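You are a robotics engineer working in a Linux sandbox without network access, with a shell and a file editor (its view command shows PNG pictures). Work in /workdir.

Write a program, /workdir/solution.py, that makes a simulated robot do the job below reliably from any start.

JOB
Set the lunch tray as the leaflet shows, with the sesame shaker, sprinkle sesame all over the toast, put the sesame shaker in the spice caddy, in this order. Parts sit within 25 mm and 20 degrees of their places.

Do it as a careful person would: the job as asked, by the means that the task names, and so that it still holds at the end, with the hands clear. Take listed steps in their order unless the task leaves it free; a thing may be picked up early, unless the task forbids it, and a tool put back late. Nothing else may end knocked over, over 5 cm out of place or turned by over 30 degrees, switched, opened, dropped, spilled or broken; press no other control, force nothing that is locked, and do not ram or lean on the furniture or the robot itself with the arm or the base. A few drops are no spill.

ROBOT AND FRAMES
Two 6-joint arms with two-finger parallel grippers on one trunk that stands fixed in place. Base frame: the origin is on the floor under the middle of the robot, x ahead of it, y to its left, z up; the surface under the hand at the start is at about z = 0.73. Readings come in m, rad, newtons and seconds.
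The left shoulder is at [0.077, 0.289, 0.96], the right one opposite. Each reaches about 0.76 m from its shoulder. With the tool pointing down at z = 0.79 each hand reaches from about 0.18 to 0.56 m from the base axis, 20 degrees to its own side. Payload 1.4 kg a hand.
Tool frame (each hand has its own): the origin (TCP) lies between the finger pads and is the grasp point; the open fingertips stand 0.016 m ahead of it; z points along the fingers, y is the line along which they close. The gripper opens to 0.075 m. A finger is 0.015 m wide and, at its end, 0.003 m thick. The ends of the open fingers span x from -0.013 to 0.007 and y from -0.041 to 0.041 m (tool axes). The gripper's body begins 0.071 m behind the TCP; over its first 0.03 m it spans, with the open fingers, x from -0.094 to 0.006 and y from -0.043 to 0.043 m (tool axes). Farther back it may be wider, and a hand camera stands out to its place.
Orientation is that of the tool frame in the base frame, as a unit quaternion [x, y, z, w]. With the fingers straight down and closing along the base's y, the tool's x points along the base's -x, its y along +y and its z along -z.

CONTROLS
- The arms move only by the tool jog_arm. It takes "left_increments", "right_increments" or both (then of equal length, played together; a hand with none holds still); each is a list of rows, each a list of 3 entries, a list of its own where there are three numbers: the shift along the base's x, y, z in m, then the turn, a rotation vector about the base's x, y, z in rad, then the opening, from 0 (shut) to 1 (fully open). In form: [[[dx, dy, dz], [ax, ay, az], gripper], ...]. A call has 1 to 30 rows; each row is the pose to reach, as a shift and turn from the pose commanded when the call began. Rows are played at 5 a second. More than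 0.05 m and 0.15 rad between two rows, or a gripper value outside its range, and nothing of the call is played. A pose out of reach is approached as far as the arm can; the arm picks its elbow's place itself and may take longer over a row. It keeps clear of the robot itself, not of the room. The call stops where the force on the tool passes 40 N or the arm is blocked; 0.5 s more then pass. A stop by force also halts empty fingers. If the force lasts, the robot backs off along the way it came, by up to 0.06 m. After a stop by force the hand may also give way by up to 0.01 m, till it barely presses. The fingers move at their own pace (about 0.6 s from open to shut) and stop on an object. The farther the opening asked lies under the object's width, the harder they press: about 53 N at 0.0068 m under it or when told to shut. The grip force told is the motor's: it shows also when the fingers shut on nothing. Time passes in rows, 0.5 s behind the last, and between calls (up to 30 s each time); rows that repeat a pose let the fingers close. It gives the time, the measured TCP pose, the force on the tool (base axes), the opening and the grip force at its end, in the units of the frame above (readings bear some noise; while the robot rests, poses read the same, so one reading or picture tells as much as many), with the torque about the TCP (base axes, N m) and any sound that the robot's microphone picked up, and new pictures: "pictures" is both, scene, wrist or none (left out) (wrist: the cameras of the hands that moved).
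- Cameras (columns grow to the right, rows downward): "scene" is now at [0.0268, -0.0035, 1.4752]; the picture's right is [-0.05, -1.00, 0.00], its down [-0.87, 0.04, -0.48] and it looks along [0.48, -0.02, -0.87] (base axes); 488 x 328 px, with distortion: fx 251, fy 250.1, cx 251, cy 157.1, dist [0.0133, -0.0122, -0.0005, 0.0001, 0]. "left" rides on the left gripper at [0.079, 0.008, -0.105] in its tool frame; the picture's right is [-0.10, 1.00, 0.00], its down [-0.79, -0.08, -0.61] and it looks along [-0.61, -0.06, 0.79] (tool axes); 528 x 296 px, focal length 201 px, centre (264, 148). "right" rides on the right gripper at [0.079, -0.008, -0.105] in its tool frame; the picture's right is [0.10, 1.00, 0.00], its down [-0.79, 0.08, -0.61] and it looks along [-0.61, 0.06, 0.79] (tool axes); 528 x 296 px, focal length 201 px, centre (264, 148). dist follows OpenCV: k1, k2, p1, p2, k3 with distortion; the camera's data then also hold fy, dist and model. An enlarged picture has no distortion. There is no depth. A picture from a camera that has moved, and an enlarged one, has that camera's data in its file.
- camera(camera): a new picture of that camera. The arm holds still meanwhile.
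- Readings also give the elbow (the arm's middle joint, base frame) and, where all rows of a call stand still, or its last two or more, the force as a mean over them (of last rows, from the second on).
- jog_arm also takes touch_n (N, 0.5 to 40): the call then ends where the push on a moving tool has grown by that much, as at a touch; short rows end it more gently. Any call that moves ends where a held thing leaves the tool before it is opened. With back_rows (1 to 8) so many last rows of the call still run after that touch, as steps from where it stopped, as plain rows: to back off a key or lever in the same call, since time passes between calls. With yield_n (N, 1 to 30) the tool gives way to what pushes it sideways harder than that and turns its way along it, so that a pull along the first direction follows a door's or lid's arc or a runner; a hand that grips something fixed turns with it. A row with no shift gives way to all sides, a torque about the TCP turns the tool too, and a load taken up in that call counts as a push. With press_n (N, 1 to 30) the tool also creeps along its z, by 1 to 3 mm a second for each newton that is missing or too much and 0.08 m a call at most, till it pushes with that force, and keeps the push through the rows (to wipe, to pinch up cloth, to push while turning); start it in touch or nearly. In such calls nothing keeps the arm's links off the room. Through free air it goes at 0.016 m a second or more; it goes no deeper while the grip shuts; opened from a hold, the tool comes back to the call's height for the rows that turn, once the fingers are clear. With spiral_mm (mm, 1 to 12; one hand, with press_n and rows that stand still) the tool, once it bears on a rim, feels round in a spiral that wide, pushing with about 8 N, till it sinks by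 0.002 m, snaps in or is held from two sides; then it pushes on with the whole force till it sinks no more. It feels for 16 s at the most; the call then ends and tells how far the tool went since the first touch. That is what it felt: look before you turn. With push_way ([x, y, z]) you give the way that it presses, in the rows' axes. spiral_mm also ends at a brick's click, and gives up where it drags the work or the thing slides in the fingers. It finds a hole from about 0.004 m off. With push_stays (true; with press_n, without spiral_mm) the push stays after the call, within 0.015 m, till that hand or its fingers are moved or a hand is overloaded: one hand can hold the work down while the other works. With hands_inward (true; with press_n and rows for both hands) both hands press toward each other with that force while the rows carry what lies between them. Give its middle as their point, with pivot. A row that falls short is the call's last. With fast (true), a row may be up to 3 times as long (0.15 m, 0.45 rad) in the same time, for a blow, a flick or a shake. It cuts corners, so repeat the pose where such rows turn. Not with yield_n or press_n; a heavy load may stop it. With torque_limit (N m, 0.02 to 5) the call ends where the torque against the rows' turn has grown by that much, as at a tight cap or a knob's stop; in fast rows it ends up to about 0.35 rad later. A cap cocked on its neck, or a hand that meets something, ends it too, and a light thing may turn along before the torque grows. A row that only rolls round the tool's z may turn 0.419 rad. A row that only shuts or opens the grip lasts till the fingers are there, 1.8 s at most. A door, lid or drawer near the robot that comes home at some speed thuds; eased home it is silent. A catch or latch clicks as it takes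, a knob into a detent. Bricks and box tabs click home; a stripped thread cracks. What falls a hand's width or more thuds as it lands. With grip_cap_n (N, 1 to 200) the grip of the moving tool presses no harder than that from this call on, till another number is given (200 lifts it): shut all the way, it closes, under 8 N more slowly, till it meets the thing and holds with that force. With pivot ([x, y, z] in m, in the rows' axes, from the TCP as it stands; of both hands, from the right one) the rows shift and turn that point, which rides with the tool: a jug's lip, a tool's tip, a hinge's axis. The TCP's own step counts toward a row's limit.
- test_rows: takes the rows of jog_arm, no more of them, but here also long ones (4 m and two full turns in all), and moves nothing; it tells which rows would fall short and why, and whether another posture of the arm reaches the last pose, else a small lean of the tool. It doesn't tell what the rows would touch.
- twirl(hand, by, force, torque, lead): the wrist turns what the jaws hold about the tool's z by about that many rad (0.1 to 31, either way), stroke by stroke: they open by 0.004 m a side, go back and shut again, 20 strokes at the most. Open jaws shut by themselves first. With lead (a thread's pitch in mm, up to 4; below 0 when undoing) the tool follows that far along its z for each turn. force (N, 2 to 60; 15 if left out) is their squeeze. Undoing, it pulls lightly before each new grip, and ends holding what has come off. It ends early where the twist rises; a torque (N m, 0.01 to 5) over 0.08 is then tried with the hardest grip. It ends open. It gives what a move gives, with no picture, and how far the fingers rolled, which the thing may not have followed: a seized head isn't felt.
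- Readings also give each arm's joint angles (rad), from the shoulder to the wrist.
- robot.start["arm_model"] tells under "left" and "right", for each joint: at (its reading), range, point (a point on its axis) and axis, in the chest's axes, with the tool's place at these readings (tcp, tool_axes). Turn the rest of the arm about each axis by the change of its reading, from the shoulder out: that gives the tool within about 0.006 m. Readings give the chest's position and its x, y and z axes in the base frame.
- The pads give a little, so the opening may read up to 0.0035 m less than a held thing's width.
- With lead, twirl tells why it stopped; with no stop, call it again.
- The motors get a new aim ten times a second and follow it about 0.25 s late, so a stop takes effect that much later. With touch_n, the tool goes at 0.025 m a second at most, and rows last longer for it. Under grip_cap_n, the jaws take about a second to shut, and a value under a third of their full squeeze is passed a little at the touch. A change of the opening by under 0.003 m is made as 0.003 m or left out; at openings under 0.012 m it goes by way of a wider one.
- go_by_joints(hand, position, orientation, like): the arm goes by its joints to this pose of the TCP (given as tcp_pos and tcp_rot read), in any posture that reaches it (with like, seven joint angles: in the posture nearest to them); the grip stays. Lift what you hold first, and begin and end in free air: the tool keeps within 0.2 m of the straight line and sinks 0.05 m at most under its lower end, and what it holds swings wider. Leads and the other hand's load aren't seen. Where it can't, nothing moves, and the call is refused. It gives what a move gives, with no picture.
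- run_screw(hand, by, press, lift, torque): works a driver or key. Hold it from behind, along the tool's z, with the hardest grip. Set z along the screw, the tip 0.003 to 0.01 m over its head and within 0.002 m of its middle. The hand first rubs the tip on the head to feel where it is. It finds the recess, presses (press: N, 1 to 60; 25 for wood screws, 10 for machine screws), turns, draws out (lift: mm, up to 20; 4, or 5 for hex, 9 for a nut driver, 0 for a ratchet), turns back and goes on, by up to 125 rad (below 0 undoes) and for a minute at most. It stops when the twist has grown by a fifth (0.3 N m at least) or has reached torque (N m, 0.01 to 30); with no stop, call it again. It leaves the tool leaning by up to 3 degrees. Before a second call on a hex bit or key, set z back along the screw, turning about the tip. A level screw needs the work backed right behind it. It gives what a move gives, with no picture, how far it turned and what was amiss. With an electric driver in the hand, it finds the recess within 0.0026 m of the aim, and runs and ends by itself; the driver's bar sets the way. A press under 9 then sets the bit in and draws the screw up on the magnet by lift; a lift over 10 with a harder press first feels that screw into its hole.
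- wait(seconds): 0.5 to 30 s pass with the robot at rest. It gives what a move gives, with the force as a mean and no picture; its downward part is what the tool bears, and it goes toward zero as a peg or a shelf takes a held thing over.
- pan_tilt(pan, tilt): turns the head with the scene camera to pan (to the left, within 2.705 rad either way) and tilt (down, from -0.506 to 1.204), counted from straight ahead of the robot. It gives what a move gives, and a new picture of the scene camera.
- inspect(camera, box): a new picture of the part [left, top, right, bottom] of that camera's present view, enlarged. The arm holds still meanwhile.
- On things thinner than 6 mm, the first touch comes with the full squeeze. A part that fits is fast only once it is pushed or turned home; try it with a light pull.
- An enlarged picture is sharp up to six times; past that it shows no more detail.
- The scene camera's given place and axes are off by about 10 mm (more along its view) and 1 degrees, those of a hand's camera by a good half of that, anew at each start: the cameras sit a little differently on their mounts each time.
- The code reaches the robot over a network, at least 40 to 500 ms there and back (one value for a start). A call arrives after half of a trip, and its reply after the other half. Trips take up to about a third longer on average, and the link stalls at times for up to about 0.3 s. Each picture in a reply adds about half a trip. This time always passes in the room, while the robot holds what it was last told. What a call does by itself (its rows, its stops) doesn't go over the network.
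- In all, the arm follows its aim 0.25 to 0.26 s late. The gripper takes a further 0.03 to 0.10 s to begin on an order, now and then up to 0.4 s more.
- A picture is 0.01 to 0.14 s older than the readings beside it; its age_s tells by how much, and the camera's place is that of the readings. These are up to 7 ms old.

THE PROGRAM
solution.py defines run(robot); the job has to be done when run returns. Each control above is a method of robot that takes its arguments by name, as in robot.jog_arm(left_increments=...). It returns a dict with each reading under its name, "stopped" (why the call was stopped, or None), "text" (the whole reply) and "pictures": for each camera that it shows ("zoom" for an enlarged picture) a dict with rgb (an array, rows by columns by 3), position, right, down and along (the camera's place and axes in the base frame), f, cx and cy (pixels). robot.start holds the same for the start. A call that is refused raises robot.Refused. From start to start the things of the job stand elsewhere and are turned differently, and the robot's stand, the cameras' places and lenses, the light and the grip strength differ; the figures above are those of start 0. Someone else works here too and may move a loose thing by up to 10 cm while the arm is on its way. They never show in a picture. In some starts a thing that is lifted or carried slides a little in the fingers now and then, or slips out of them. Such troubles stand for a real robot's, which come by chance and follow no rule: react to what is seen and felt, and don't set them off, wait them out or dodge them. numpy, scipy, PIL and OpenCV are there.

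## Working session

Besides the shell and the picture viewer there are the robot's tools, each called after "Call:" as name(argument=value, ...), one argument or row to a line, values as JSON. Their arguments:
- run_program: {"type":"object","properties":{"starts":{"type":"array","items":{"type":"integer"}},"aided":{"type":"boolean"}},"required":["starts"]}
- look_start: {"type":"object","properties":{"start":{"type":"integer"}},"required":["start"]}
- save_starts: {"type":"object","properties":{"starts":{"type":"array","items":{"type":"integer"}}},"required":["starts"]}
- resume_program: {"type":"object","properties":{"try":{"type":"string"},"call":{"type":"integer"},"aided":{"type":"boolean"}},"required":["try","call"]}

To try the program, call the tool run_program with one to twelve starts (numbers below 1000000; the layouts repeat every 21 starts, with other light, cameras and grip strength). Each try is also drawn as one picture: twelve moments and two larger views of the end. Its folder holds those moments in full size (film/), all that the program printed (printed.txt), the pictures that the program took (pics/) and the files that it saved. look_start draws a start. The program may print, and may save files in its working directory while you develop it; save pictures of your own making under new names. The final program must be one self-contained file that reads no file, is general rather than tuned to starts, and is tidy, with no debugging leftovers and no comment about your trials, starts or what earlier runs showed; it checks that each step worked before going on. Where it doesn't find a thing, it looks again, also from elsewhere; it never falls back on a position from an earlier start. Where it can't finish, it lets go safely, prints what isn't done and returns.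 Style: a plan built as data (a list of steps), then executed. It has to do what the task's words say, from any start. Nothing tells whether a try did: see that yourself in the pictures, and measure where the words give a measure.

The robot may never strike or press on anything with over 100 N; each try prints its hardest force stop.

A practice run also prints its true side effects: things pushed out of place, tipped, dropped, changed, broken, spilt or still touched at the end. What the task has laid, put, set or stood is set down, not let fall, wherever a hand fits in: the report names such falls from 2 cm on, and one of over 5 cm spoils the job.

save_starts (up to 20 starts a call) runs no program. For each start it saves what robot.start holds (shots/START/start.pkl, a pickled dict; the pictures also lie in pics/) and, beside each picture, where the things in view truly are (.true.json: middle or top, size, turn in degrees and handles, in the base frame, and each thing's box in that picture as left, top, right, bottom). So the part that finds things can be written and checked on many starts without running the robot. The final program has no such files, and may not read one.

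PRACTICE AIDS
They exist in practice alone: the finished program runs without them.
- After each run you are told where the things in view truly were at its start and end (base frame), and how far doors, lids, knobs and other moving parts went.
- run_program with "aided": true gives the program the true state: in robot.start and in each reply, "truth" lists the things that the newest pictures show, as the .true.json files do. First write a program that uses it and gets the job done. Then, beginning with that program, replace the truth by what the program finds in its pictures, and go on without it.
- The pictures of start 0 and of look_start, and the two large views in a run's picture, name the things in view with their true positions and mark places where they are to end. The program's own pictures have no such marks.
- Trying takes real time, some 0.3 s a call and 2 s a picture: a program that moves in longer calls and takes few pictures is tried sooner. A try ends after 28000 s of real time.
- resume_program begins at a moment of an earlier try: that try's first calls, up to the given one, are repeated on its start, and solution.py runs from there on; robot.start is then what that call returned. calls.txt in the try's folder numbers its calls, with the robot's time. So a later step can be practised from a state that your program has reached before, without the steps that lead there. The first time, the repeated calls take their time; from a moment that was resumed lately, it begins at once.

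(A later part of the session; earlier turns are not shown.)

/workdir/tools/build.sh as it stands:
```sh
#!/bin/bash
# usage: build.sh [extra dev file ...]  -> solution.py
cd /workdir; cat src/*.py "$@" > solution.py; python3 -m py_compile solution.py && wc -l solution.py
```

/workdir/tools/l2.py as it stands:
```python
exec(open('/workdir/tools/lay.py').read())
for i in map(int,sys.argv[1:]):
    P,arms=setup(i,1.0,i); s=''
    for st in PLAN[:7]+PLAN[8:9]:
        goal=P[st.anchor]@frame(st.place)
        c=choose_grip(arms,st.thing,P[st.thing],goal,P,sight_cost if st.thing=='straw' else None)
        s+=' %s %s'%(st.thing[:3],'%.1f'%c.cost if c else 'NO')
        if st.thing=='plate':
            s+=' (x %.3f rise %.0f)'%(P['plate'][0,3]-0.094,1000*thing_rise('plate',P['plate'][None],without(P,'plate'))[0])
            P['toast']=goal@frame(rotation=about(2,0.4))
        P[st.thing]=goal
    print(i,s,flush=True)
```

```bash
cd /workdir; (python3 tools/l2.py 0 1 2 3 4 5 6 7 8 9 > /tmp/l2a.txt &  python3 tools/l2.py 10 11 12 13 14 15 16 17 18 19 > /tmp/l2b.txt; wait); cat /tmp/l2a.txt /tmp/l2b.txt; sed -n 1,298p src/g_world.py
```

```text
0  pla 0.6 (x 0.272 rise 12) bow 0.2 sal 0.5 mil 0.5 str 1.1 man 1.7 jel 1.2 spo 1.6
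1  pla 0.5 (x 0.201 rise 12) bow 0.2 sal 0.3 mil 0.5 str 1.4 man 2.0 jel 1.2 spo 1.6
2  pla 0.5 (x 0.227 rise 12) bow 0.2 sal 0.3 mil 0.4 str 1.1 man 1.0 jel 0.9 spo 1.6
3  pla 0.6 (x 0.258 rise 12) bow 0.3 sal 0.3 mil 0.8 str 1.1 man 0.7 jel 0.5 spo NO
4  pla 0.5 (x 0.261 rise 12) bow 0.2 sal 0.3 mil 0.4 str 0.7 man 1.0 jel 1.3 spo 1.6
5  pla 0.5 (x 0.163 rise 12) bow 0.4 sal 0.3 mil 0.3 str 1.2 man 2.1 jel 1.4 spo NO
6  pla 0.5 (x 0.309 rise 12) bow 0.2 sal 18.5 mil 0.6 str 1.4 man NO jel NO spo 2.6
7  pla 0.5 (x 0.200 rise 12) bow 0.2 sal 0.3 mil 0.6 str 0.7 man 1.1 jel 0.8 spo 1.6
8  pla 0.5 (x 0.280 rise 12) bow 0.2 sal 0.5 mil 0.4 str 2.2 man 1.0 jel 1.7 spo 1.6
9  pla 0.5 (x 0.207 rise 12) bow 0.2 sal 0.3 mil 0.6 str 1.1 man 1.0 jel 0.8 spo 3.0
10  pla 0.5 (x 0.326 rise 12) bow 0.2 sal 0.4 mil 0.4 str 1.4 man NO jel 1.8 spo 1.9
11  pla 0.6 (x 0.251 rise 12) bow 0.2 sal 0.2 mil 3.4 str 1.2 man 0.8 jel 0.5 spo NO
12  pla 0.6 (x 0.254 rise 12) bow 0.2 sal 0.3 mil 1.1 str 1.4 man NO jel 2.0 spo 1.6
13  pla 0.6 (x 0.198 rise 12) bow 0.2 sal 0.5 mil 0.5 str 0.8 man 1.7 jel 1.6 spo 1.8
14  pla 0.5 (x 0.265 rise 12) bow 0.2 sal 0.3 mil 0.8 str 0.7 man 0.8 jel 1.1 spo 3.4
15  pla 0.5 (x 0.274 rise 12) bow 0.2 sal 0.5 mil 2.1 str 0.7 man 1.0 jel 0.7 spo 2.3
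16  pla 0.6 (x 0.271 rise 12) bow 0.2 sal 0.5 mil 0.7 str 1.1 man 2.1 jel 1.2 spo 2.4
17  pla 0.6 (x 0.326 rise 12) bow 0.2 sal 0.4 mil 0.4 str 1.5 man 2.2 jel 1.1 spo 2.4
18  pla 0.5 (x 0.205 rise 12) bow 0.3 sal 0.5 mil 6.7 str 1.1 man NO jel NO spo 1.6
19  pla 0.6 (x 0.205 rise 12) bow 0.2 sal 0.4 mil 0.5 str 0.7 man 1.4 jel 0.7 spo 1.8


# ---------------------------------------------------------------- knowing where things are

HEAD = (-0.08, 1.0)
SEARCH_ORDER = ("tray", "leaflet", "plate", "toast", "bowl", "milk", "jelly", "mandarin", "salad", "spoon", "straw",
                "shaker", "caddy")
TRAY_FACING = np.radians(-125)  # the leaflet's top is the tray's far side, or its right side if it lies crosswise
IN_HAND = (12, 8, 5, 3, 2, 2)  # how far the edges of a held thing are sought, in pixels
STANDS = {"spoon": ("rest", 0.012), "straw": ("holder", 0.005)}
LOOKOUTS = ((0.40, 0.35), (0.40, 0.05), (0.52, 0.30))
ROBOT_POINTS = grid(np.linspace(-0.1, 0.16, 6), np.linspace(-0.44, 0.44, 30), [0.03, 0.128])


class World:
    """The poses of the things, kept up to date from the scene camera and the hands' cameras."""

    def __init__(self, robot):
        self.robot = robot
        self.arms = [Arm(robot, hand) for hand in SIDE]
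        self.poses = {"robot": frame([0, 0, TABLE])}
        self.missing, self.taken, self.doubted = set(SEARCH_ORDER), set(), {}
        self.eye = self.gains = self.boxes = self.lens = self.plain = None
        self.top, self.doses, self.sprinkled = 0.0, 0, False

    def held(self):
        return [arm.held for arm in self.arms if arm.held]

    def shaped(self):
        """The things whose outlines can be fitted."""
        unfit = ["leaflet", "toast"] + [name for name in riders("milk", self.poses) if name not in self.held()]
        return {name: pose for name, pose in self.poses.items() if name in SHAPES and name not in unfit}

    def forget(self, name):
        self.missing |= {name, *riders(name, self.poses)} & set(SEARCH_ORDER)
        self.poses = without(self.poses, name)

    def put(self, name, pose):
        """Records a thing's pose, and that of what rides on it or holds it."""
        for rider in riders(name, self.poses):
            self.poses[rider] = pose @ inverse(self.poses[name]) @ self.poses[rider]
        if name in STANDS and name not in self.taken:
            self.poses[STANDS[name][0]] = pose
        self.poses[name] = pose

    def scene_view(self):
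        """The table in one sharp picture, with the robot blocked out."""
        if self.boxes is None:
            whole = self.lens = View(self.robot.pan_tilt(pan=HEAD[0], tilt=HEAD[1])["pictures"]["scene"])
            width, height = (whole.size * 0.35).astype(int)
            top = int(np.clip(whole.project([0.93, 0, TABLE])[1], 0, whole.size[1] - 2 * height))
            self.boxes = [[int(u), v, int(u + width), int(v + height)] for v in (top, int(top + height - 4))
                          for u in np.linspace(0, whole.size[0] - width, 3)]
        picture = stitch([self.robot.inspect(camera="scene", box=box)["pictures"]["zoom"] for box in self.boxes])
        if self.gains is None:
            self.gains = white_balance(picture)
        view = View(picture, self.gains, self.eye)
        view.blocked = cv2.dilate((picture["rgb"].max(2) == 0).astype(np.float32), np.ones((5, 5)))
        view.block(apply(self.poses["robot"], ROBOT_POINTS), 10)
        cube = grid([-0.05, 0.05], [-0.05, 0.05], [-0.05, 0.05])
        for arm in self.arms:
            tool, joints, _ = arm.links(arm.q)
            stations = np.vstack([joints[1:5], tool[:3, 3]])
            for a, b in zip(stations, stations[1:]):
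                view.block(np.vstack([a + cube, b + cube]))
        return view

    def find(self, view, name):
        """A thing's upright pose in a view, sought where it was and then on the whole table; None if it isn't there."""
        if name == "straw" and "straw" in self.taken and "milk" in self.poses and sticks_out(view, self.poses["milk"]):
            return shifted(self.poses["milk"], SEAT * UP)
        stand, lift = STANDS.get(name, (None, 0.0))
        regions = [self.square(name, 0.14), (TABLE_LOW, TABLE_HIGH)]
        if name == "toast":
            regions = [self.square("plate", 0.025)]
        elif name == "straw" and name in self.taken:
            regions = [self.square(stand, 0.02)]
        elif name in self.taken and name in self.lost():
            regions = []
        yaws = np.arange(-2.2, -0.9, 0.025) if name == "leaflet" else None
        for low, high in filter(None, regions):
            score, pose = detect(view, name, low, high, TABLE + lift, yaws)
            if score > SHAPES[name].needs:
                if stand and name in self.taken and np.linalg.norm((pose - self.poses[stand])[:2, 3]) > 0.03:
                    lift = 0.0
                if name not in ("tray", "caddy", "leaflet"):
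                    pose[2, 3] = floor_under(pose[:3, 3], self.poses) + lift
                if name == "tray":
                    pose[:3, :3] = about(2, TRAY_FACING + wrap(yaw_of(pose) - TRAY_FACING, np.pi))
                return pose
        return None

    def square(self, name, half):
        """Two corners of a square round a thing's last known place, if it has one."""
        return (self.poses[name][:2, 3] - half, self.poses[name][:2, 3] + half) if name in self.poses else None

    def scan(self, view, names, camera=None):
        """Finds the named things in a view, each where no other has been found, and fits them to their outlines."""
        blocked, covers, found = view.blocked, {}, []
        for name in SEARCH_ORDER:
            view.blocked = np.max([blocked, *[cover for other, cover in covers.items()
                                              if name != "straw" and (name, other) != ("shaker", "leaflet")]], 0)
            pose = self.find(view, name) if name in names else None
            if pose is not None:
                self.put(name, pose)
                found.append(name)
            known = pose is not None if name in names else name in self.poses
            if known and name not in ("tray", "plate", "shaker"):
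                body = "plate" if name == "toast" else name
                covers[name] = view.mask(apply(self.poses[body], SHAPES[body].points))
        view.blocked = blocked
        spreads = {name: looseness(0.008, 0, 0, 0.1 * bool(SHAPES[name].period))
                   for name in found if name in self.shaped()}
        if spreads:
            poses, _, _ = fit(view, self.shaped(), spreads, camera)
            for name in spreads:
                self.put(name, poses[name])
        gone = {name for name in names if name not in self.poses or self.in_sight(view, name)}
        self.missing = (self.missing | gone) - set(found)

    def in_sight(self, view, name):
        """Whether most of a thing would be in a view if it were still where it was."""
        return sample(view.blocked, view.project(apply(self.poses[name], SHAPES[name].points)), 1.0).mean() < 0.25

    def true_eye(self, view):
        """The scene camera's pose from which the things have their true sizes, starting with the tray."""
        def tray_score(pose):
            view.pose = pose
            return detect(view, "tray", TABLE_LOW, TABLE_HIGH, TABLE)[0]

        view.pose = max(shifted(view.given, np.outer(np.linspace(-0.045, 0.045, 7), UP)), key=tray_score)
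        for _ in range(2):
            self.scan(view, SEARCH_ORDER, (view.given, looseness(0.001, 0.015, 0.02, 0.001)))
            self.poses = {"robot": self.poses["robot"]}
        return view.pose

    def survey(self):
        """Parks the empty hands and finds everything anew."""
        for arm in self.arms:
            if not arm.held:
                self.park(arm)
        view = self.scene_view()
        if self.eye is None:
            self.eye = self.lens.pose = self.true_eye(view)
        self.top = table_top(view, self.top)
        self.scan(view, [name for name in SEARCH_ORDER if name not in self.held()])
        for arm in self.arms:
            if not arm.calibrated:
                self.require("tray")
                self.calibrate(arm)
        for name in self.lost():
            self.locate(name, view)

    def lookouts(self):
        """Views of the table from elsewhere, by the cameras of the empty hands."""
        for (x, y), arm in product(LOOKOUTS, self.arms[::-1]):
            if arm.calibrated and not arm.held:
                self.go(arm, arm.joints(frame([x, y * SIDE[arm.hand], 0.96], about(1, -0.5) @ DOWN))[0])
                self.look(arm)
                view = self.hand_view(arm)
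                self.park(arm)
                yield view

    def require(self, name):
        """Makes sure that a thing has been found, with the hands' cameras if the scene camera doesn't show it."""
        for view in self.lookouts() if name in self.missing - set(self.lost()) else []:
            self.scan(view, [name])
            if name not in self.missing:
                break
        if name in self.missing or name not in self.poses:
            raise Trouble(f"the {name} isn't found")

    def lost(self):
        """The missing things that may have toppled."""
        return [name for name in FALLS if name in self.missing and not {name, fallen(name)} & set(self.held())]

    def locate(self, name, scene):
        """Finds a lost thing however it lies: roughly in one view, then well with two more from a hand's camera."""
        self.forget(name)
        self.forget(fallen(name))
        middle = FALLS[name].length / 2 * UP
        for view in concatenated([scene], self.lookouts()):
            score, pose = max([best_pose([view], name, point, self.poses, self.top)
                               for point in likely_points(view, name, self.poses, self.top)], key=itemgetter(0))
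            if score > 0.08:
                point = apply(pose, middle)
                score, pose = best_pose(self.close_views(point, [view]), name, point, self.poses, self.top)
                if score > 0.15:
                    break
        else:
            return
        if tilt_of(pose) < 0.25:
            foot = apply(pose, middle) - middle
            floor = floor_under(foot, self.poses)
            self.put(name, frame(np.r_[foot[:2], foot[2] if foot[2] > floor + 0.008 else floor], upright(pose)[:3, :3]))
            self.missing.discard(name)
        else:
            self.poses[fallen(name)] = pose @ inverse(FALLS[name].lying)

    def close_views(self, point, views):
        """The views of a point and two more, from other sides, by the nearer hand's camera."""
        arm = min(self.arms, key=lambda arm: bool(arm.held) + np.linalg.norm(point - shoulder(arm.hand)))
        for _ in range(2):
            self.go(arm, vantage(arm, point, views, self.poses))
            self.look(arm)
            views = [*views, self.hand_view(arm, arm.box_round(point, 240))]
        self.park(arm)
        return views

    def seed_counts(self):
        """How many seeds lie round each of the toast's spots."""
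        toast, cell = self.poses["toast"], 0.0006
        middle = self.lens.project(toast[:3, 3] + TOAST_TOP * UP)
        box = np.r_[middle - [51, 34], middle + [51, 34]].astype(int).tolist()
        view = View(self.robot.inspect(camera="scene", box=box)["pictures"]["zoom"], self.gains, self.eye)
        corner = toast[:2, 3] - 0.1
        seeds = specks(view.plan_view(view.rgb, toast[2, 3] + TOAST_TOP, corner, (334, 334), cell)) * cell + corner
        counts = np.sum(np.linalg.norm(seeds[:, None] - apply(toast, TOAST_SPOTS)[:, :2], axis=2) < 0.016, 0)
        if self.plain is None:
            self.plain = counts
        return counts - self.plain

    def go(self, arm, joints):
        arm.follow(joint_line(*route(arm, joints, self.poses, arm.width)))

    def park(self, arm):
        side = SIDE[arm.hand]
        joints = joints_for(arm.hand, frame([0.10, 0.62 * side, 0.94], about(2, 1.45 * side) @ DOWN))[0]
        if abs(joints - arm.q).max() > 0.15:
            self.go(arm, joints)

    def hand_view(self, arm, box=None):
        view = arm.view(box)
        view.block(apply(self.poses["robot"], ROBOT_POINTS), 4)
        return view

    def look(self, arm, target=None):
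        """Fits the hand's camera and the things that it sees to each other; tells how well each was seen."""
        view = self.hand_view(arm)
        expected, spread, _ = arm.camera()
        if arm.held:
            self.put(arm.held, arm.tool @ inverse(arm.grip))
        poses = self.shaped()
        spreads = {name: looseness(0.005 if name in (target, "caddy") else 0.002, 0.0005, 0.003,
                                   0.03 * bool(SHAPES[name].period))
                   for name in poses if name != arm.held and name not in self.missing}
        spreads["tray"] = looseness(0.001, 0.0005, 0.002, 0.005)
        unsure = np.sqrt(np.trace(spread[3:, 3:]))
        if unsure > 0.02:
            align(view, {name: poses[name] for name in spreads}, min(2.5 * unsure, 0.16))
        poses, seen, information = fit(view, poses, spreads, (expected, spread))
        if target in seen and seen[target][1] > 10 and seen[target][0] < (0.15 if arm.held else 0.3):
            self.doubt(target)
        arm.learn(view.pose, information)
        for name in spreads:
            if seen[name][0] > 0.5:
                self.put(name, poses[name])
        if arm.held:
            seen[arm.held] = self.feel(arm, view)
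        return seen

    def doubt(self, name):
        """Breaks a step off because a thing isn't seen, unless it has been found there again since the last time."""
        place = self.poses[name][:3, 3]
        if np.linalg.norm(place - self.doubted.get(name, 0.0)) > 0.008:
            self.doubted[name] = place
            raise Trouble(f"the {name} isn't where it was")

    def feel(self, arm, view):
        """Fits the held thing's pose in the hand. A shaker whose collar isn't where it was is sought farther off."""
        name, pose = arm.held, arm.tool @ inverse(arm.grip)
        spread = looseness(0.003, 0.002, HOLDS[name].sag, 0.05 * bool(SHAPES[name].period or HOLDS[name].flare),
                           lever=arm.tool[:3, 3] - pose[:3, 3])
        poses, seen, _ = fit(view, {name: pose}, {name: spread}, reaches=IN_HAND)
        if name == "shaker" and seen[name][0] < 0.3:
            poses, seen, _ = fit(view, {name: slid(view, name, pose, arm.tool)}, {name: spread}, reaches=IN_HAND)
        if seen[name][0] > 0.4:
            arm.grip = inverse(poses[name]) @ arm.tool
        self.put(name, arm.tool @ inverse(arm.grip))
        return seen[name]

    def calibrate(self, arm):
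        """Finds the place of a hand's camera from the fingertips, and the arm's errors from three views of the tray."""
        side, middle = SIDE[arm.hand], self.poses["tray"][:3, 3]
        spot = np.array([np.clip(middle[0] - 0.08, 0.27, 0.38), middle[1] + 0.04 * side, 0.89])
        arm.opening, mount = OPENING, None
        for roll, tilt in ((0.0, 0.0), (-0.9, -0.25), (0.6, -0.3)):
            goal = arm.joints(frame(spot, about(2, side * roll) @ about(1, tilt) @ DOWN))[0]
            arm.follow(joint_line(*route(arm, goal, self.poses, OPENING)))
            if mount is None:
                reply = self.robot.inspect(camera=arm.hand, box=[158, 60, 370, 179])
                arm.gains = white_balance(reply["pictures"]["zoom"])
                mount = fit_mount(View(reply["pictures"]["zoom"], arm.gains), chain(arm.hand, arm.q)[0], arm.width)
                arm.mount = arm.mount if mount is None else mount
            self.look(arm)
        arm.calibrated = True
        self.poses["robot"] = arm.model(arm.q, arm.errors)[0] @ frame([0, 0, TABLE])
        self.park(arm)
```

```bash
cd /workdir; tools/build.sh dev/log.py; cat tools/sum.sh
```

```text
2397 solution.py
#!/bin/bash
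# summary of runs: tools/sum.sh 040
for d in /workdir/runs/$1_start*; do echo "== ${d##*/}"; grep -E "TROUBLE|RELAY|MOVED|SLID|FIRM|FINAL|END|scan missing \{|  ! |ENTER" $d/log.txt | cut -c1-170 | awk '{k=$2 $3 $4 $5 $6 $7; if (c[k]++<2) print}' | head -${2:-14}; grep seeds $d/log.txt | tail -1 | cut -c1-90; echo "doses $(grep -c dose $d/log.txt) $(grep dose $d/log.txt | tail -1 | cut -c1-80)"; done
```

Call:
run_program(
  starts=[169,171,173,174,176,177,178,179,180,182,183,186],
  aided=true,
)

```text
start 169: the program ran to its end; ended at 1040 s after 504 calls; force stops 0; side effects: none; picture: runs/074_start169/film.png
truly, at the start (base frame, m): lunch tray middle [0.356, 0.016, 0.738], turned 91.0 degrees; toast plate middle [0.295, 0.332, 0.74], turned -84.0 degrees; goulash bowl middle [0.277, -0.272, 0.758], turned 10.0 degrees; sprout salad dish middle [0.424, -0.232, 0.747], turned -94.0 degrees; small milk pack middle [0.283, -0.538, 0.766], turned -42.0 degrees; mandarin middle [0.266, -0.457, 0.75], turned 178.0 degrees; grape jelly cup middle [0.625, -0.389, 0.747], turned 27.0 degrees; school spoon middle [0.463, -0.371, 0.746], turned -95.0 degrees; drinking straw middle [0.603, -0.226, 0.797], turned -68.0 degrees; sesame shaker middle [0.517, 0.245, 0.773], turned -145.0 degrees; honey toast middle [0.296, 0.332, 0.743]; caddy top [0.478, 0.384, 0.735], turned -67.0 degrees; spoon rest middle [0.463, -0.364, 0.736], turned -95.0 degrees; spice caddy middle [0.478, 0.384, 0.741], turned -67.0 degrees
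truly, at the end (base frame, m): lunch tray middle [0.356, 0.016, 0.738], turned 91.0 degrees; toast plate middle [0.323, 0.087, 0.744], turned -82.0 degrees; goulash bowl middle [0.332, -0.09, 0.762], turned 7.0 degrees; sprout salad dish middle [0.441, -0.008, 0.751], turned -97.0 degrees; small milk pack middle [0.448, -0.118, 0.77], turned 2.0 degrees; mandarin middle [0.457, 0.154, 0.754], turned -178.0 degrees; grape jelly cup middle [0.454, 0.082, 0.751], turned 43.0 degrees; school spoon middle [0.253, -0.074, 0.738], turned -88.0 degrees; sesame shaker middle [0.478, 0.39, 0.778], turned -45.0 degrees; honey toast middle [0.322, 0.089, 0.747]; caddy top [0.478, 0.384, 0.735], turned -67.0 degrees
Slip: the mandarin slipped out of the fingers

start 171: the program ran to its end; ended at 900 s after 440 calls; force stops 0; side effects: none; picture: runs/074_start171/film.png
truly, at the start (base frame, m): lunch tray middle [0.423, 0.075, 0.738], turned -5.0 degrees; toast plate middle [0.352, 0.397, 0.74], turned -77.0 degrees; goulash bowl middle [0.309, -0.256, 0.758], turned -57.0 degrees; sprout salad dish middle [0.478, -0.189, 0.747], turned -101.0 degrees; small milk pack middle [0.619, -0.283, 0.766], turned -35.0 degrees; mandarin middle [0.467, -0.295, 0.75], turned 15.0 degrees; grape jelly cup middle [0.491, -0.495, 0.747], turned -176.0 degrees; school spoon middle [0.543, -0.364, 0.746], turned -89.0 degrees; drinking straw middle [0.575, -0.201, 0.797], turned -86.0 degrees; sesame shaker middle [0.528, 0.283, 0.773], turned -30.0 degrees; honey toast middle [0.352, 0.396, 0.743]; caddy top [0.586, 0.422, 0.735], turned -84.0 degrees; spoon rest middle [0.543, -0.356, 0.736], turned -89.0 degrees
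truly, at the end (base frame, m): lunch tray middle [0.423, 0.075, 0.738], turned -5.0 degrees; toast plate middle [0.499, 0.097, 0.744], turned -72.0 degrees; goulash bowl middle [0.319, 0.109, 0.762], turned -64.0 degrees; sprout salad dish middle [0.392, -0.001, 0.751], turned -104.0 degrees; small milk pack middle [0.281, -0.003, 0.77], turned -5.0 degrees; mandarin middle [0.549, -0.03, 0.754], turned 10.0 degrees; grape jelly cup middle [0.476, -0.024, 0.751], turned 178.0 degrees; school spoon middle [0.343, 0.187, 0.738], turned 176.0 degrees; sesame shaker middle [0.589, 0.421, 0.778], turned -26.0 degrees; honey toast middle [0.5, 0.096, 0.747]; caddy top [0.586, 0.422, 0.735], turned -84.0 degrees

start 173: the program ran to its end; ended at 1032 s after 480 calls; force stops 0; side effects: none; picture: runs/074_start173/film.png
truly, at the start (base frame, m): lunch tray middle [0.289, 0.044, 0.738], turned -89.0 degrees; toast plate middle [0.257, 0.406, 0.74], turned -82.0 degrees; goulash bowl middle [0.229, -0.494, 0.758], turned 50.0 degrees; sprout salad dish middle [0.348, -0.239, 0.747], turned -93.0 degrees; small milk pack middle [0.34, -0.366, 0.766], turned -95.0 degrees; mandarin middle [0.237, -0.237, 0.75], turned 108.0 degrees; grape jelly cup middle [0.607, -0.288, 0.747], turned -149.0 degrees; school spoon middle [0.47, -0.318, 0.746], turned -97.0 degrees; drinking straw middle [0.5, -0.074, 0.797], turned -80.0 degrees; sesame shaker middle [0.518, 0.268, 0.773], turned -99.0 degrees; honey toast middle [0.257, 0.405, 0.743]; caddy top [0.448, 0.423, 0.735], turned -123.0 degrees; straw holder middle [0.499, -0.074, 0.747], turned -80.0 degrees; spoon rest middle [0.471, -0.311, 0.736], turned -97.0 degrees; school lunch leaflet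 middle [0.674, 0.002, 0.863], turned -90.0 degrees; spice caddy middle [0.448, 0.423, 0.741], turned -123.0 degrees
truly, at the end (base frame, m): lunch tray middle [0.312, 0.046, 0.738], turned -91.0 degrees; toast plate middle [0.282, 0.119, 0.744], turned -83.0 degrees; goulash bowl middle [0.281, -0.062, 0.762], turned 46.0 degrees; sprout salad dish middle [0.392, 0.02, 0.751], turned -93.0 degrees; small milk pack middle [0.398, -0.089, 0.77], turned -91.0 degrees; mandarin middle [0.412, 0.182, 0.754], turned 62.0 degrees; grape jelly cup middle [0.412, 0.107, 0.751], turned -105.0 degrees; school spoon middle [0.203, -0.042, 0.738], turned -91.0 degrees; sesame shaker middle [0.44, 0.432, 0.778], turned 11.0 degrees; honey toast middle [0.282, 0.119, 0.747]; caddy top [0.448, 0.423, 0.735], turned -123.0 degrees

start 174: the program ran to its end; ended at 1057 s after 537 calls; force stops 0; side effects: none; picture: runs/074_start174/film.png
truly, at the start (base frame, m): lunch tray middle [0.475, 0.045, 0.738], turned -90.0 degrees; toast plate middle [0.403, 0.38, 0.74], turned -99.0 degrees; goulash bowl middle [0.396, -0.274, 0.758], turned 89.0 degrees; sprout salad dish middle [0.793, -0.199, 0.747], turned 0.0 degrees; small milk pack middle [0.525, -0.205, 0.766], turned -145.0 degrees; mandarin middle [0.473, -0.498, 0.75], turned 37.0 degrees; grape jelly cup middle [0.506, -0.41, 0.747], turned -27.0 degrees; school spoon middle [0.676, -0.273, 0.746], turned -100.0 degrees; drinking straw middle [0.606, -0.209, 0.797], turned -72.0 degrees; sesame shaker middle [0.582, 0.293, 0.773], turned -123.0 degrees; honey toast middle [0.403, 0.379, 0.743]; caddy top [0.668, 0.432, 0.735], turned -93.0 degrees
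truly, at the end (base frame, m): lunch tray middle [0.475, 0.045, 0.738], turned -90.0 degrees; toast plate middle [0.44, 0.116, 0.744], turned -120.0 degrees; goulash bowl middle [0.452, -0.061, 0.762], turned 84.0 degrees; sprout salad dish middle [0.561, 0.024, 0.751], turned -42.0 degrees; small milk pack middle [0.566, -0.088, 0.77], turned 179.0 degrees; mandarin middle [0.572, 0.178, 0.754], turned 126.0 degrees; grape jelly cup middle [0.573, 0.107, 0.751], turned -27.0 degrees; school spoon middle [0.37, -0.042, 0.738], turned -90.0 degrees; drinking straw middle [0.566, -0.087, 0.799], turned -47.0 degrees; sesame shaker middle [0.672, 0.43, 0.778], turned -139.0 degrees; honey toast middle [0.438, 0.115, 0.747]; caddy top [0.668, 0.432, 0.735], turned -93.0 degrees

start 176: the program ran to its end; ended at 1044 s after 457 calls; force stops 0; side effects: none; picture: runs/074_start176/film.png
truly, at the start (base frame, m): lunch tray middle [0.376, -0.029, 0.738], turned -90.0 degrees; toast plate middle [0.374, 0.319, 0.74], turned -90.0 degrees; goulash bowl middle [0.274, -0.315, 0.758], turned 119.0 degrees; sprout salad dish middle [0.443, -0.308, 0.747], turned -70.0 degrees; small milk pack middle [0.317, -0.443, 0.766], turned 17.0 degrees; mandarin middle [0.439, -0.431, 0.75], turned -156.0 degrees; grape jelly cup middle [0.661, -0.493, 0.747], turned 67.0 degrees; school spoon middle [0.546, -0.355, 0.746], turned -95.0 degrees; drinking straw middle [0.653, -0.323, 0.797], turned -56.0 degrees; sesame shaker middle [0.521, 0.218, 0.773], turned -3.0 degrees; honey toast middle [0.374, 0.319, 0.743]; caddy top [0.575, 0.357, 0.735], turned -82.0 degrees; spoon rest middle [0.547, -0.347, 0.736], turned -95.0 degrees; spice caddy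 middle [0.575, 0.357, 0.741], turned -82.0 degrees
truly, at the end (base frame, m): lunch tray middle [0.376, -0.029, 0.738], turned -90.0 degrees; toast plate middle [0.346, 0.044, 0.744], turned -110.0 degrees; goulash bowl middle [0.351, -0.134, 0.762], turned 121.0 degrees; sprout salad dish middle [0.457, -0.054, 0.751], turned -72.0 degrees; small milk pack middle [0.463, -0.164, 0.77], turned 0.0 degrees; mandarin middle [0.477, 0.103, 0.754], turned -157.0 degrees; grape jelly cup middle [0.475, 0.035, 0.751], turned 82.0 degrees; school spoon middle [0.271, -0.116, 0.738], turned -89.0 degrees; sesame shaker middle [0.581, 0.364, 0.778], turned 124.0 degrees; honey toast middle [0.346, 0.044, 0.747]; caddy top [0.575, 0.357, 0.735], turned -82.0 degrees

start 177: the program ran to its end; ended at 988 s after 446 calls; force stops 0; side effects: none; picture: runs/074_start177/film.png
truly, at the start (base frame, m): lunch tray middle [0.355, -0.095, 0.738], turned -91.0 degrees; toast plate middle [0.301, 0.212, 0.74], turned -88.0 degrees; goulash bowl middle [0.268, -0.389, 0.758], turned -90.0 degrees; sprout salad dish middle [0.402, -0.372, 0.747], turned -11.0 degrees; small milk pack middle [0.463, -0.634, 0.766], turned -149.0 degrees; mandarin middle [0.317, -0.506, 0.75], turned -51.0 degrees; grape jelly cup middle [0.357, -0.597, 0.747], turned -10.0 degrees; school spoon middle [0.519, -0.406, 0.746], turned -70.0 degrees; drinking straw middle [0.569, -0.215, 0.797], turned -86.0 degrees; sesame shaker middle [0.54, 0.014, 0.773], turned 71.0 degrees; honey toast middle [0.302, 0.211, 0.743]; caddy top [0.487, 0.194, 0.735], turned -71.0 degrees; spice caddy middle [0.487, 0.194, 0.741], turned -71.0 degrees; spoon rest middle [0.517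, -0.398, 0.736], turned -70.0 degrees; straw holder middle [0.569, -0.215, 0.747], turned -86.0 degrees
truly, at the end (base frame, m): lunch tray middle [0.355, -0.095, 0.738], turned -91.0 degrees; toast plate middle [0.329, -0.023, 0.744], turned -88.0 degrees; goulash bowl middle [0.33, -0.198, 0.762], turned -97.0 degrees; sprout salad dish middle [0.44, -0.119, 0.751], turned -15.0 degrees; small milk pack middle [0.456, -0.231, 0.77], turned -91.0 degrees; mandarin middle [0.458, 0.037, 0.754], turned -53.0 degrees; grape jelly cup middle [0.457, -0.034, 0.751], turned -11.0 degrees; school spoon middle [0.246, -0.182, 0.738], turned -90.0 degrees; drinking straw middle [0.457, -0.232, 0.799], turned -76.0 degrees; sesame shaker middle [0.497, 0.189, 0.778], turned 78.0 degrees; honey toast middle [0.329, -0.024, 0.747]; caddy top [0.487, 0.194, 0.735], turned -71.0 degrees

start 178: the program ran to its end; ended at 1308 s after 651 calls; force stops 0; side effects: none; picture: runs/074_start178/film.png
truly, at the start (base frame, m): lunch tray middle [0.421, 0.058, 0.738], turned -90.0 degrees; toast plate middle [0.42, 0.446, 0.74], turned -114.0 degrees; goulash bowl middle [0.326, -0.239, 0.758], turned 7.0 degrees; sprout salad dish middle [0.471, -0.203, 0.747], turned -93.0 degrees; small milk pack middle [0.442, -0.342, 0.766], turned 179.0 degrees; mandarin middle [0.361, -0.463, 0.75], turned -116.0 degrees; grape jelly cup middle [0.34, -0.362, 0.747], turned -172.0 degrees; school spoon middle [0.617, -0.34, 0.746], turned -110.0 degrees; drinking straw middle [0.607, -0.132, 0.797], turned -89.0 degrees; sesame shaker middle [0.622, 0.209, 0.773], turned 111.0 degrees; honey toast middle [0.42, 0.445, 0.743]; caddy top [0.635, 0.34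, 0.735], turned 111.0 degrees; straw holder middle [0.607, -0.132, 0.747], turned -89.0 degrees
truly, at the end (base frame, m): lunch tray middle [0.421, 0.058, 0.738], turned -90.0 degrees; toast plate middle [0.393, 0.126, 0.744], turned -115.0 degrees; goulash bowl middle [0.398, -0.044, 0.762], turned 5.0 degrees; sprout salad dish middle [0.501, 0.033, 0.751], turned -96.0 degrees; small milk pack middle [0.511, -0.07, 0.77], turned -179.0 degrees; mandarin middle [0.519, 0.198, 0.754], turned -78.0 degrees; grape jelly cup middle [0.518, 0.123, 0.751], turned 159.0 degrees; school spoon middle [0.317, -0.025, 0.738], turned -90.0 degrees; drinking straw middle [0.512, -0.07, 0.799], turned -89.0 degrees; sesame shaker middle [0.642, 0.337, 0.778], turned 103.0 degrees; honey toast middle [0.392, 0.126, 0.747]; caddy top [0.635, 0.34, 0.735], turned 111.0 degrees
Slip: the milk slipped out of the fingers
Trouble: the jelly isn't where it was

start 179: the program ran to its end; ended at 1247 s after 567 calls; force stops 0; side effects: none; picture: runs/074_start179/film.png
truly, at the start (base frame, m): lunch tray middle [0.414, 0.049, 0.738], turned 178.0 degrees; toast plate middle [0.345, 0.337, 0.74], turned -91.0 degrees; goulash bowl middle [0.31, -0.241, 0.758], turned -109.0 degrees; sprout salad dish middle [0.462, -0.186, 0.747], turned -165.0 degrees; small milk pack middle [0.736, -0.316, 0.766], turned 174.0 degrees; mandarin middle [0.436, -0.348, 0.75], turned -52.0 degrees; grape jelly cup middle [0.357, -0.489, 0.747], turned -91.0 degrees; school spoon middle [0.588, -0.308, 0.746], turned -97.0 degrees; drinking straw middle [0.567, -0.172, 0.797], turned -89.0 degrees; sesame shaker middle [0.502, 0.29, 0.773], turned 179.0 degrees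; honey toast middle [0.345, 0.336, 0.743]; caddy top [0.604, 0.408, 0.735], turned 151.0 degrees
truly, at the end (base frame, m): lunch tray middle [0.414, 0.049, 0.738], turned 178.0 degrees; toast plate middle [0.49, 0.077, 0.744], turned -63.0 degrees; goulash bowl middle [0.308, 0.078, 0.762], turned -110.0 degrees; sprout salad dish middle [0.383, -0.032, 0.751], turned -165.0 degrees; small milk pack middle [0.278, -0.034, 0.77], turned -90.0 degrees; mandarin middle [0.542, -0.053, 0.754], turned -54.0 degrees; grape jelly cup middle [0.47, -0.052, 0.751], turned -93.0 degrees; school spoon middle [0.328, 0.159, 0.738], turned 179.0 degrees; sesame shaker middle [0.606, 0.411, 0.778], turned 179.0 degrees; honey toast middle [0.49, 0.075, 0.747]; caddy top [0.604, 0.408, 0.735], turned 151.0 degrees
Trouble: the bowl isn't where it was
Trouble: the milk isn't found

start 180: the program ran to its end; ended at 828 s after 471 calls; force stops 0; side effects: none; picture: runs/074_start180/film.png
truly, at the start (base frame, m): lunch tray middle [0.479, -0.001, 0.738], turned -90.0 degrees; toast plate middle [0.348, 0.342, 0.74], turned -91.0 degrees; goulash bowl middle [0.33, -0.298, 0.758], turned -20.0 degrees; sprout salad dish middle [0.465, -0.265, 0.747], turned -90.0 degrees; small milk pack middle [0.644, -0.451, 0.766], turned 156.0 degrees; mandarin middle [0.32, -0.48, 0.75], turned -118.0 degrees; grape jelly cup middle [0.656, -0.324, 0.747], turned 87.0 degrees; school spoon middle [0.559, -0.422, 0.746], turned -94.0 degrees; drinking straw middle [0.61, -0.248, 0.797], turned -101.0 degrees; sesame shaker middle [0.49, 0.245, 0.773], turned -156.0 degrees; honey toast middle [0.348, 0.342, 0.743]; caddy top [0.533, 0.376, 0.735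], turned -9.0 degrees; spoon rest middle [0.56, -0.414, 0.736], turned -94.0 degrees; spice caddy middle [0.533, 0.376, 0.741], turned -9.0 degrees
truly, at the end (base frame, m): lunch tray middle [0.479, -0.001, 0.738], turned -90.0 degrees; toast plate middle [0.448, 0.068, 0.744], turned -121.0 degrees; goulash bowl middle [0.454, -0.108, 0.762], turned -17.0 degrees; sprout salad dish middle [0.561, -0.028, 0.751], turned -88.0 degrees; small milk pack middle [0.567, -0.139, 0.77], turned -91.0 degrees; mandarin middle [0.573, 0.132, 0.754], turned -13.0 degrees; grape jelly cup middle [0.579, 0.062, 0.751], turned 87.0 degrees; school spoon middle [0.374, -0.088, 0.738], turned -90.0 degrees; drinking straw middle [0.567, -0.139, 0.799], turned -89.0 degrees; sesame shaker middle [0.536, 0.375, 0.778], turned -73.0 degrees; honey toast middle [0.449, 0.067, 0.747]; caddy top [0.533, 0.376, 0.735], turned -9.0 degrees
Trouble: the milk isn't where it was

start 182: the program ran to its end; ended at 1177 s after 637 calls; force stops 0; side effects: none; picture: runs/074_start182/film.png
truly, at the start (base frame, m): lunch tray middle [0.428, -0.021, 0.738], turned -3.0 degrees; toast plate middle [0.359, 0.262, 0.74], turned -90.0 degrees; goulash bowl middle [0.336, -0.262, 0.758], turned 83.0 degrees; sprout salad dish middle [0.473, -0.235, 0.747], turned 84.0 degrees; small milk pack middle [0.45, -0.401, 0.766], turned -104.0 degrees; mandarin middle [0.321, -0.41, 0.75], turned -110.0 degrees; grape jelly cup middle [0.684, -0.318, 0.747], turned -81.0 degrees; school spoon middle [0.52, -0.459, 0.746], turned -91.0 degrees; drinking straw middle [0.44, -0.324, 0.797], turned -105.0 degrees; sesame shaker middle [0.618, 0.26, 0.773], turned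 6.0 degrees; honey toast middle [0.36, 0.261, 0.743]; caddy top [0.533, 0.26, 0.735], turned -89.0 degrees; straw holder middle [0.44, -0.324, 0.747], turned -105.0 degrees; spoon rest middle [0.521, -0.451, 0.736], turned -91.0 degrees; spice caddy middle [0.533, 0.26, 0.741], turned -89.0 degrees
truly, at the end (base frame, m): lunch tray middle [0.428, -0.021, 0.738], turned -3.0 degrees; toast plate middle [0.504, 0.003, 0.744], turned -79.0 degrees; goulash bowl middle [0.319, 0.01, 0.762], turned 79.0 degrees; sprout salad dish middle [0.399, -0.1, 0.751], turned 87.0 degrees; small milk pack middle [0.288, -0.104, 0.77], turned -92.0 degrees; mandarin middle [0.558, -0.122, 0.754], turned -112.0 degrees; grape jelly cup middle [0.484, -0.115, 0.751], turned -32.0 degrees; school spoon middle [0.348, 0.091, 0.738], turned 177.0 degrees; sesame shaker middle [0.539, 0.248, 0.778], turned 3.0 degrees; honey toast middle [0.502, -0.001, 0.747]; caddy top [0.533, 0.26, 0.735], turned -89.0 degrees
Slip: the jelly slipped out of the fingers
Slip: the spoon slipped out of the fingers

start 183: the program ran to its end; ended at 1320 s after 539 calls; force stops 0; side effects: none; picture: runs/074_start183/film.png
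truly, at the start (base frame, m): lunch tray middle [0.422, -0.061, 0.738], turned -87.0 degrees; toast plate middle [0.368, 0.256, 0.74], turned -99.0 degrees; goulash bowl middle [0.335, -0.362, 0.758], turned -92.0 degrees; sprout salad dish middle [0.463, -0.319, 0.747], turned -89.0 degrees; small milk pack middle [0.681, -0.381, 0.766], turned 124.0 degrees; mandarin middle [0.365, -0.495, 0.75], turned -142.0 degrees; grape jelly cup middle [0.465, -0.538, 0.747], turned 110.0 degrees; school spoon middle [0.582, -0.471, 0.746], turned -78.0 degrees; drinking straw middle [0.554, -0.3, 0.797], turned -114.0 degrees; sesame shaker middle [0.521, 0.208, 0.773], turned 37.0 degrees; honey toast middle [0.368, 0.255, 0.743]; caddy top [0.578, 0.346, 0.735], turned -104.0 degrees; spoon rest middle [0.58, -0.463, 0.736], turned -78.0 degrees
truly, at the end (base frame, m): lunch tray middle [0.422, -0.061, 0.738], turned -87.0 degrees; toast plate middle [0.386, 0.008, 0.744], turned -99.0 degrees; goulash bowl middle [0.404, -0.168, 0.762], turned -91.0 degrees; sprout salad dish middle [0.505, -0.079, 0.751], turned -84.0 degrees; small milk pack middle [0.518, -0.193, 0.77], turned -178.0 degrees; mandarin middle [0.507, 0.077, 0.754], turned -157.0 degrees; grape jelly cup middle [0.512, 0.002, 0.751], turned 110.0 degrees; school spoon middle [0.321, -0.155, 0.738], turned -86.0 degrees; drinking straw middle [0.518, -0.194, 0.799], turned -117.0 degrees; sesame shaker middle [0.58, 0.345, 0.778], turned 120.0 degrees; honey toast middle [0.384, 0.008, 0.747]; caddy top [0.578, 0.346, 0.735], turned -104.0 degrees
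Trouble: the mandarin isn't where it was
Slip: the mandarin slipped out of the fingers

start 186: the program ran to its end; ended at 999 s after 528 calls; force stops 0; side effects: none; picture: runs/074_start186/film.png
truly, at the start (base frame, m): lunch tray middle [0.44, 0.08, 0.738], turned -91.0 degrees; toast plate middle [0.299, 0.442, 0.74], turned -91.0 degrees; goulash bowl middle [0.361, -0.423, 0.758], turned -49.0 degrees; sprout salad dish middle [0.326, -0.218, 0.747], turned -127.0 degrees; small milk pack middle [0.663, -0.188, 0.766], turned -84.0 degrees; mandarin middle [0.213, -0.4, 0.75], turned 76.0 degrees; grape jelly cup middle [0.21, -0.307, 0.747], turned 51.0 degrees; school spoon middle [0.537, -0.327, 0.746], turned -93.0 degrees; drinking straw middle [0.569, -0.172, 0.797], turned -102.0 degrees; sesame shaker middle [0.476, 0.335, 0.773], turned -176.0 degrees; honey toast middle [0.3, 0.441, 0.743]; caddy top [0.472, 0.452, 0.735], turned 169.0 degrees; spoon rest middle [0.538, -0.319, 0.736], turned -93.0 degrees; spice caddy middle [0.472, 0.452, 0.741], turned 169.0 degrees
truly, at the end (base frame, m): lunch tray middle [0.44, 0.08, 0.738], turned -91.0 degrees; toast plate middle [0.41, 0.151, 0.744], turned -103.0 degrees; goulash bowl middle [0.414, -0.027, 0.762], turned -52.0 degrees; sprout salad dish middle [0.524, 0.053, 0.751], turned -114.0 degrees; small milk pack middle [0.529, -0.059, 0.77], turned -2.0 degrees; mandarin middle [0.54, 0.21, 0.754], turned 120.0 degrees; grape jelly cup middle [0.54, 0.139, 0.751], turned 139.0 degrees; school spoon middle [0.332, -0.003, 0.738], turned -91.0 degrees; sesame shaker middle [0.473, 0.452, 0.778], turned -79.0 degrees; honey toast middle [0.407, 0.151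, 0.747]; caddy top [0.472, 0.452, 0.735], turned 169.0 degrees; spice caddy middle [0.472, 0.452, 0.741], turned 169.0 degrees
```

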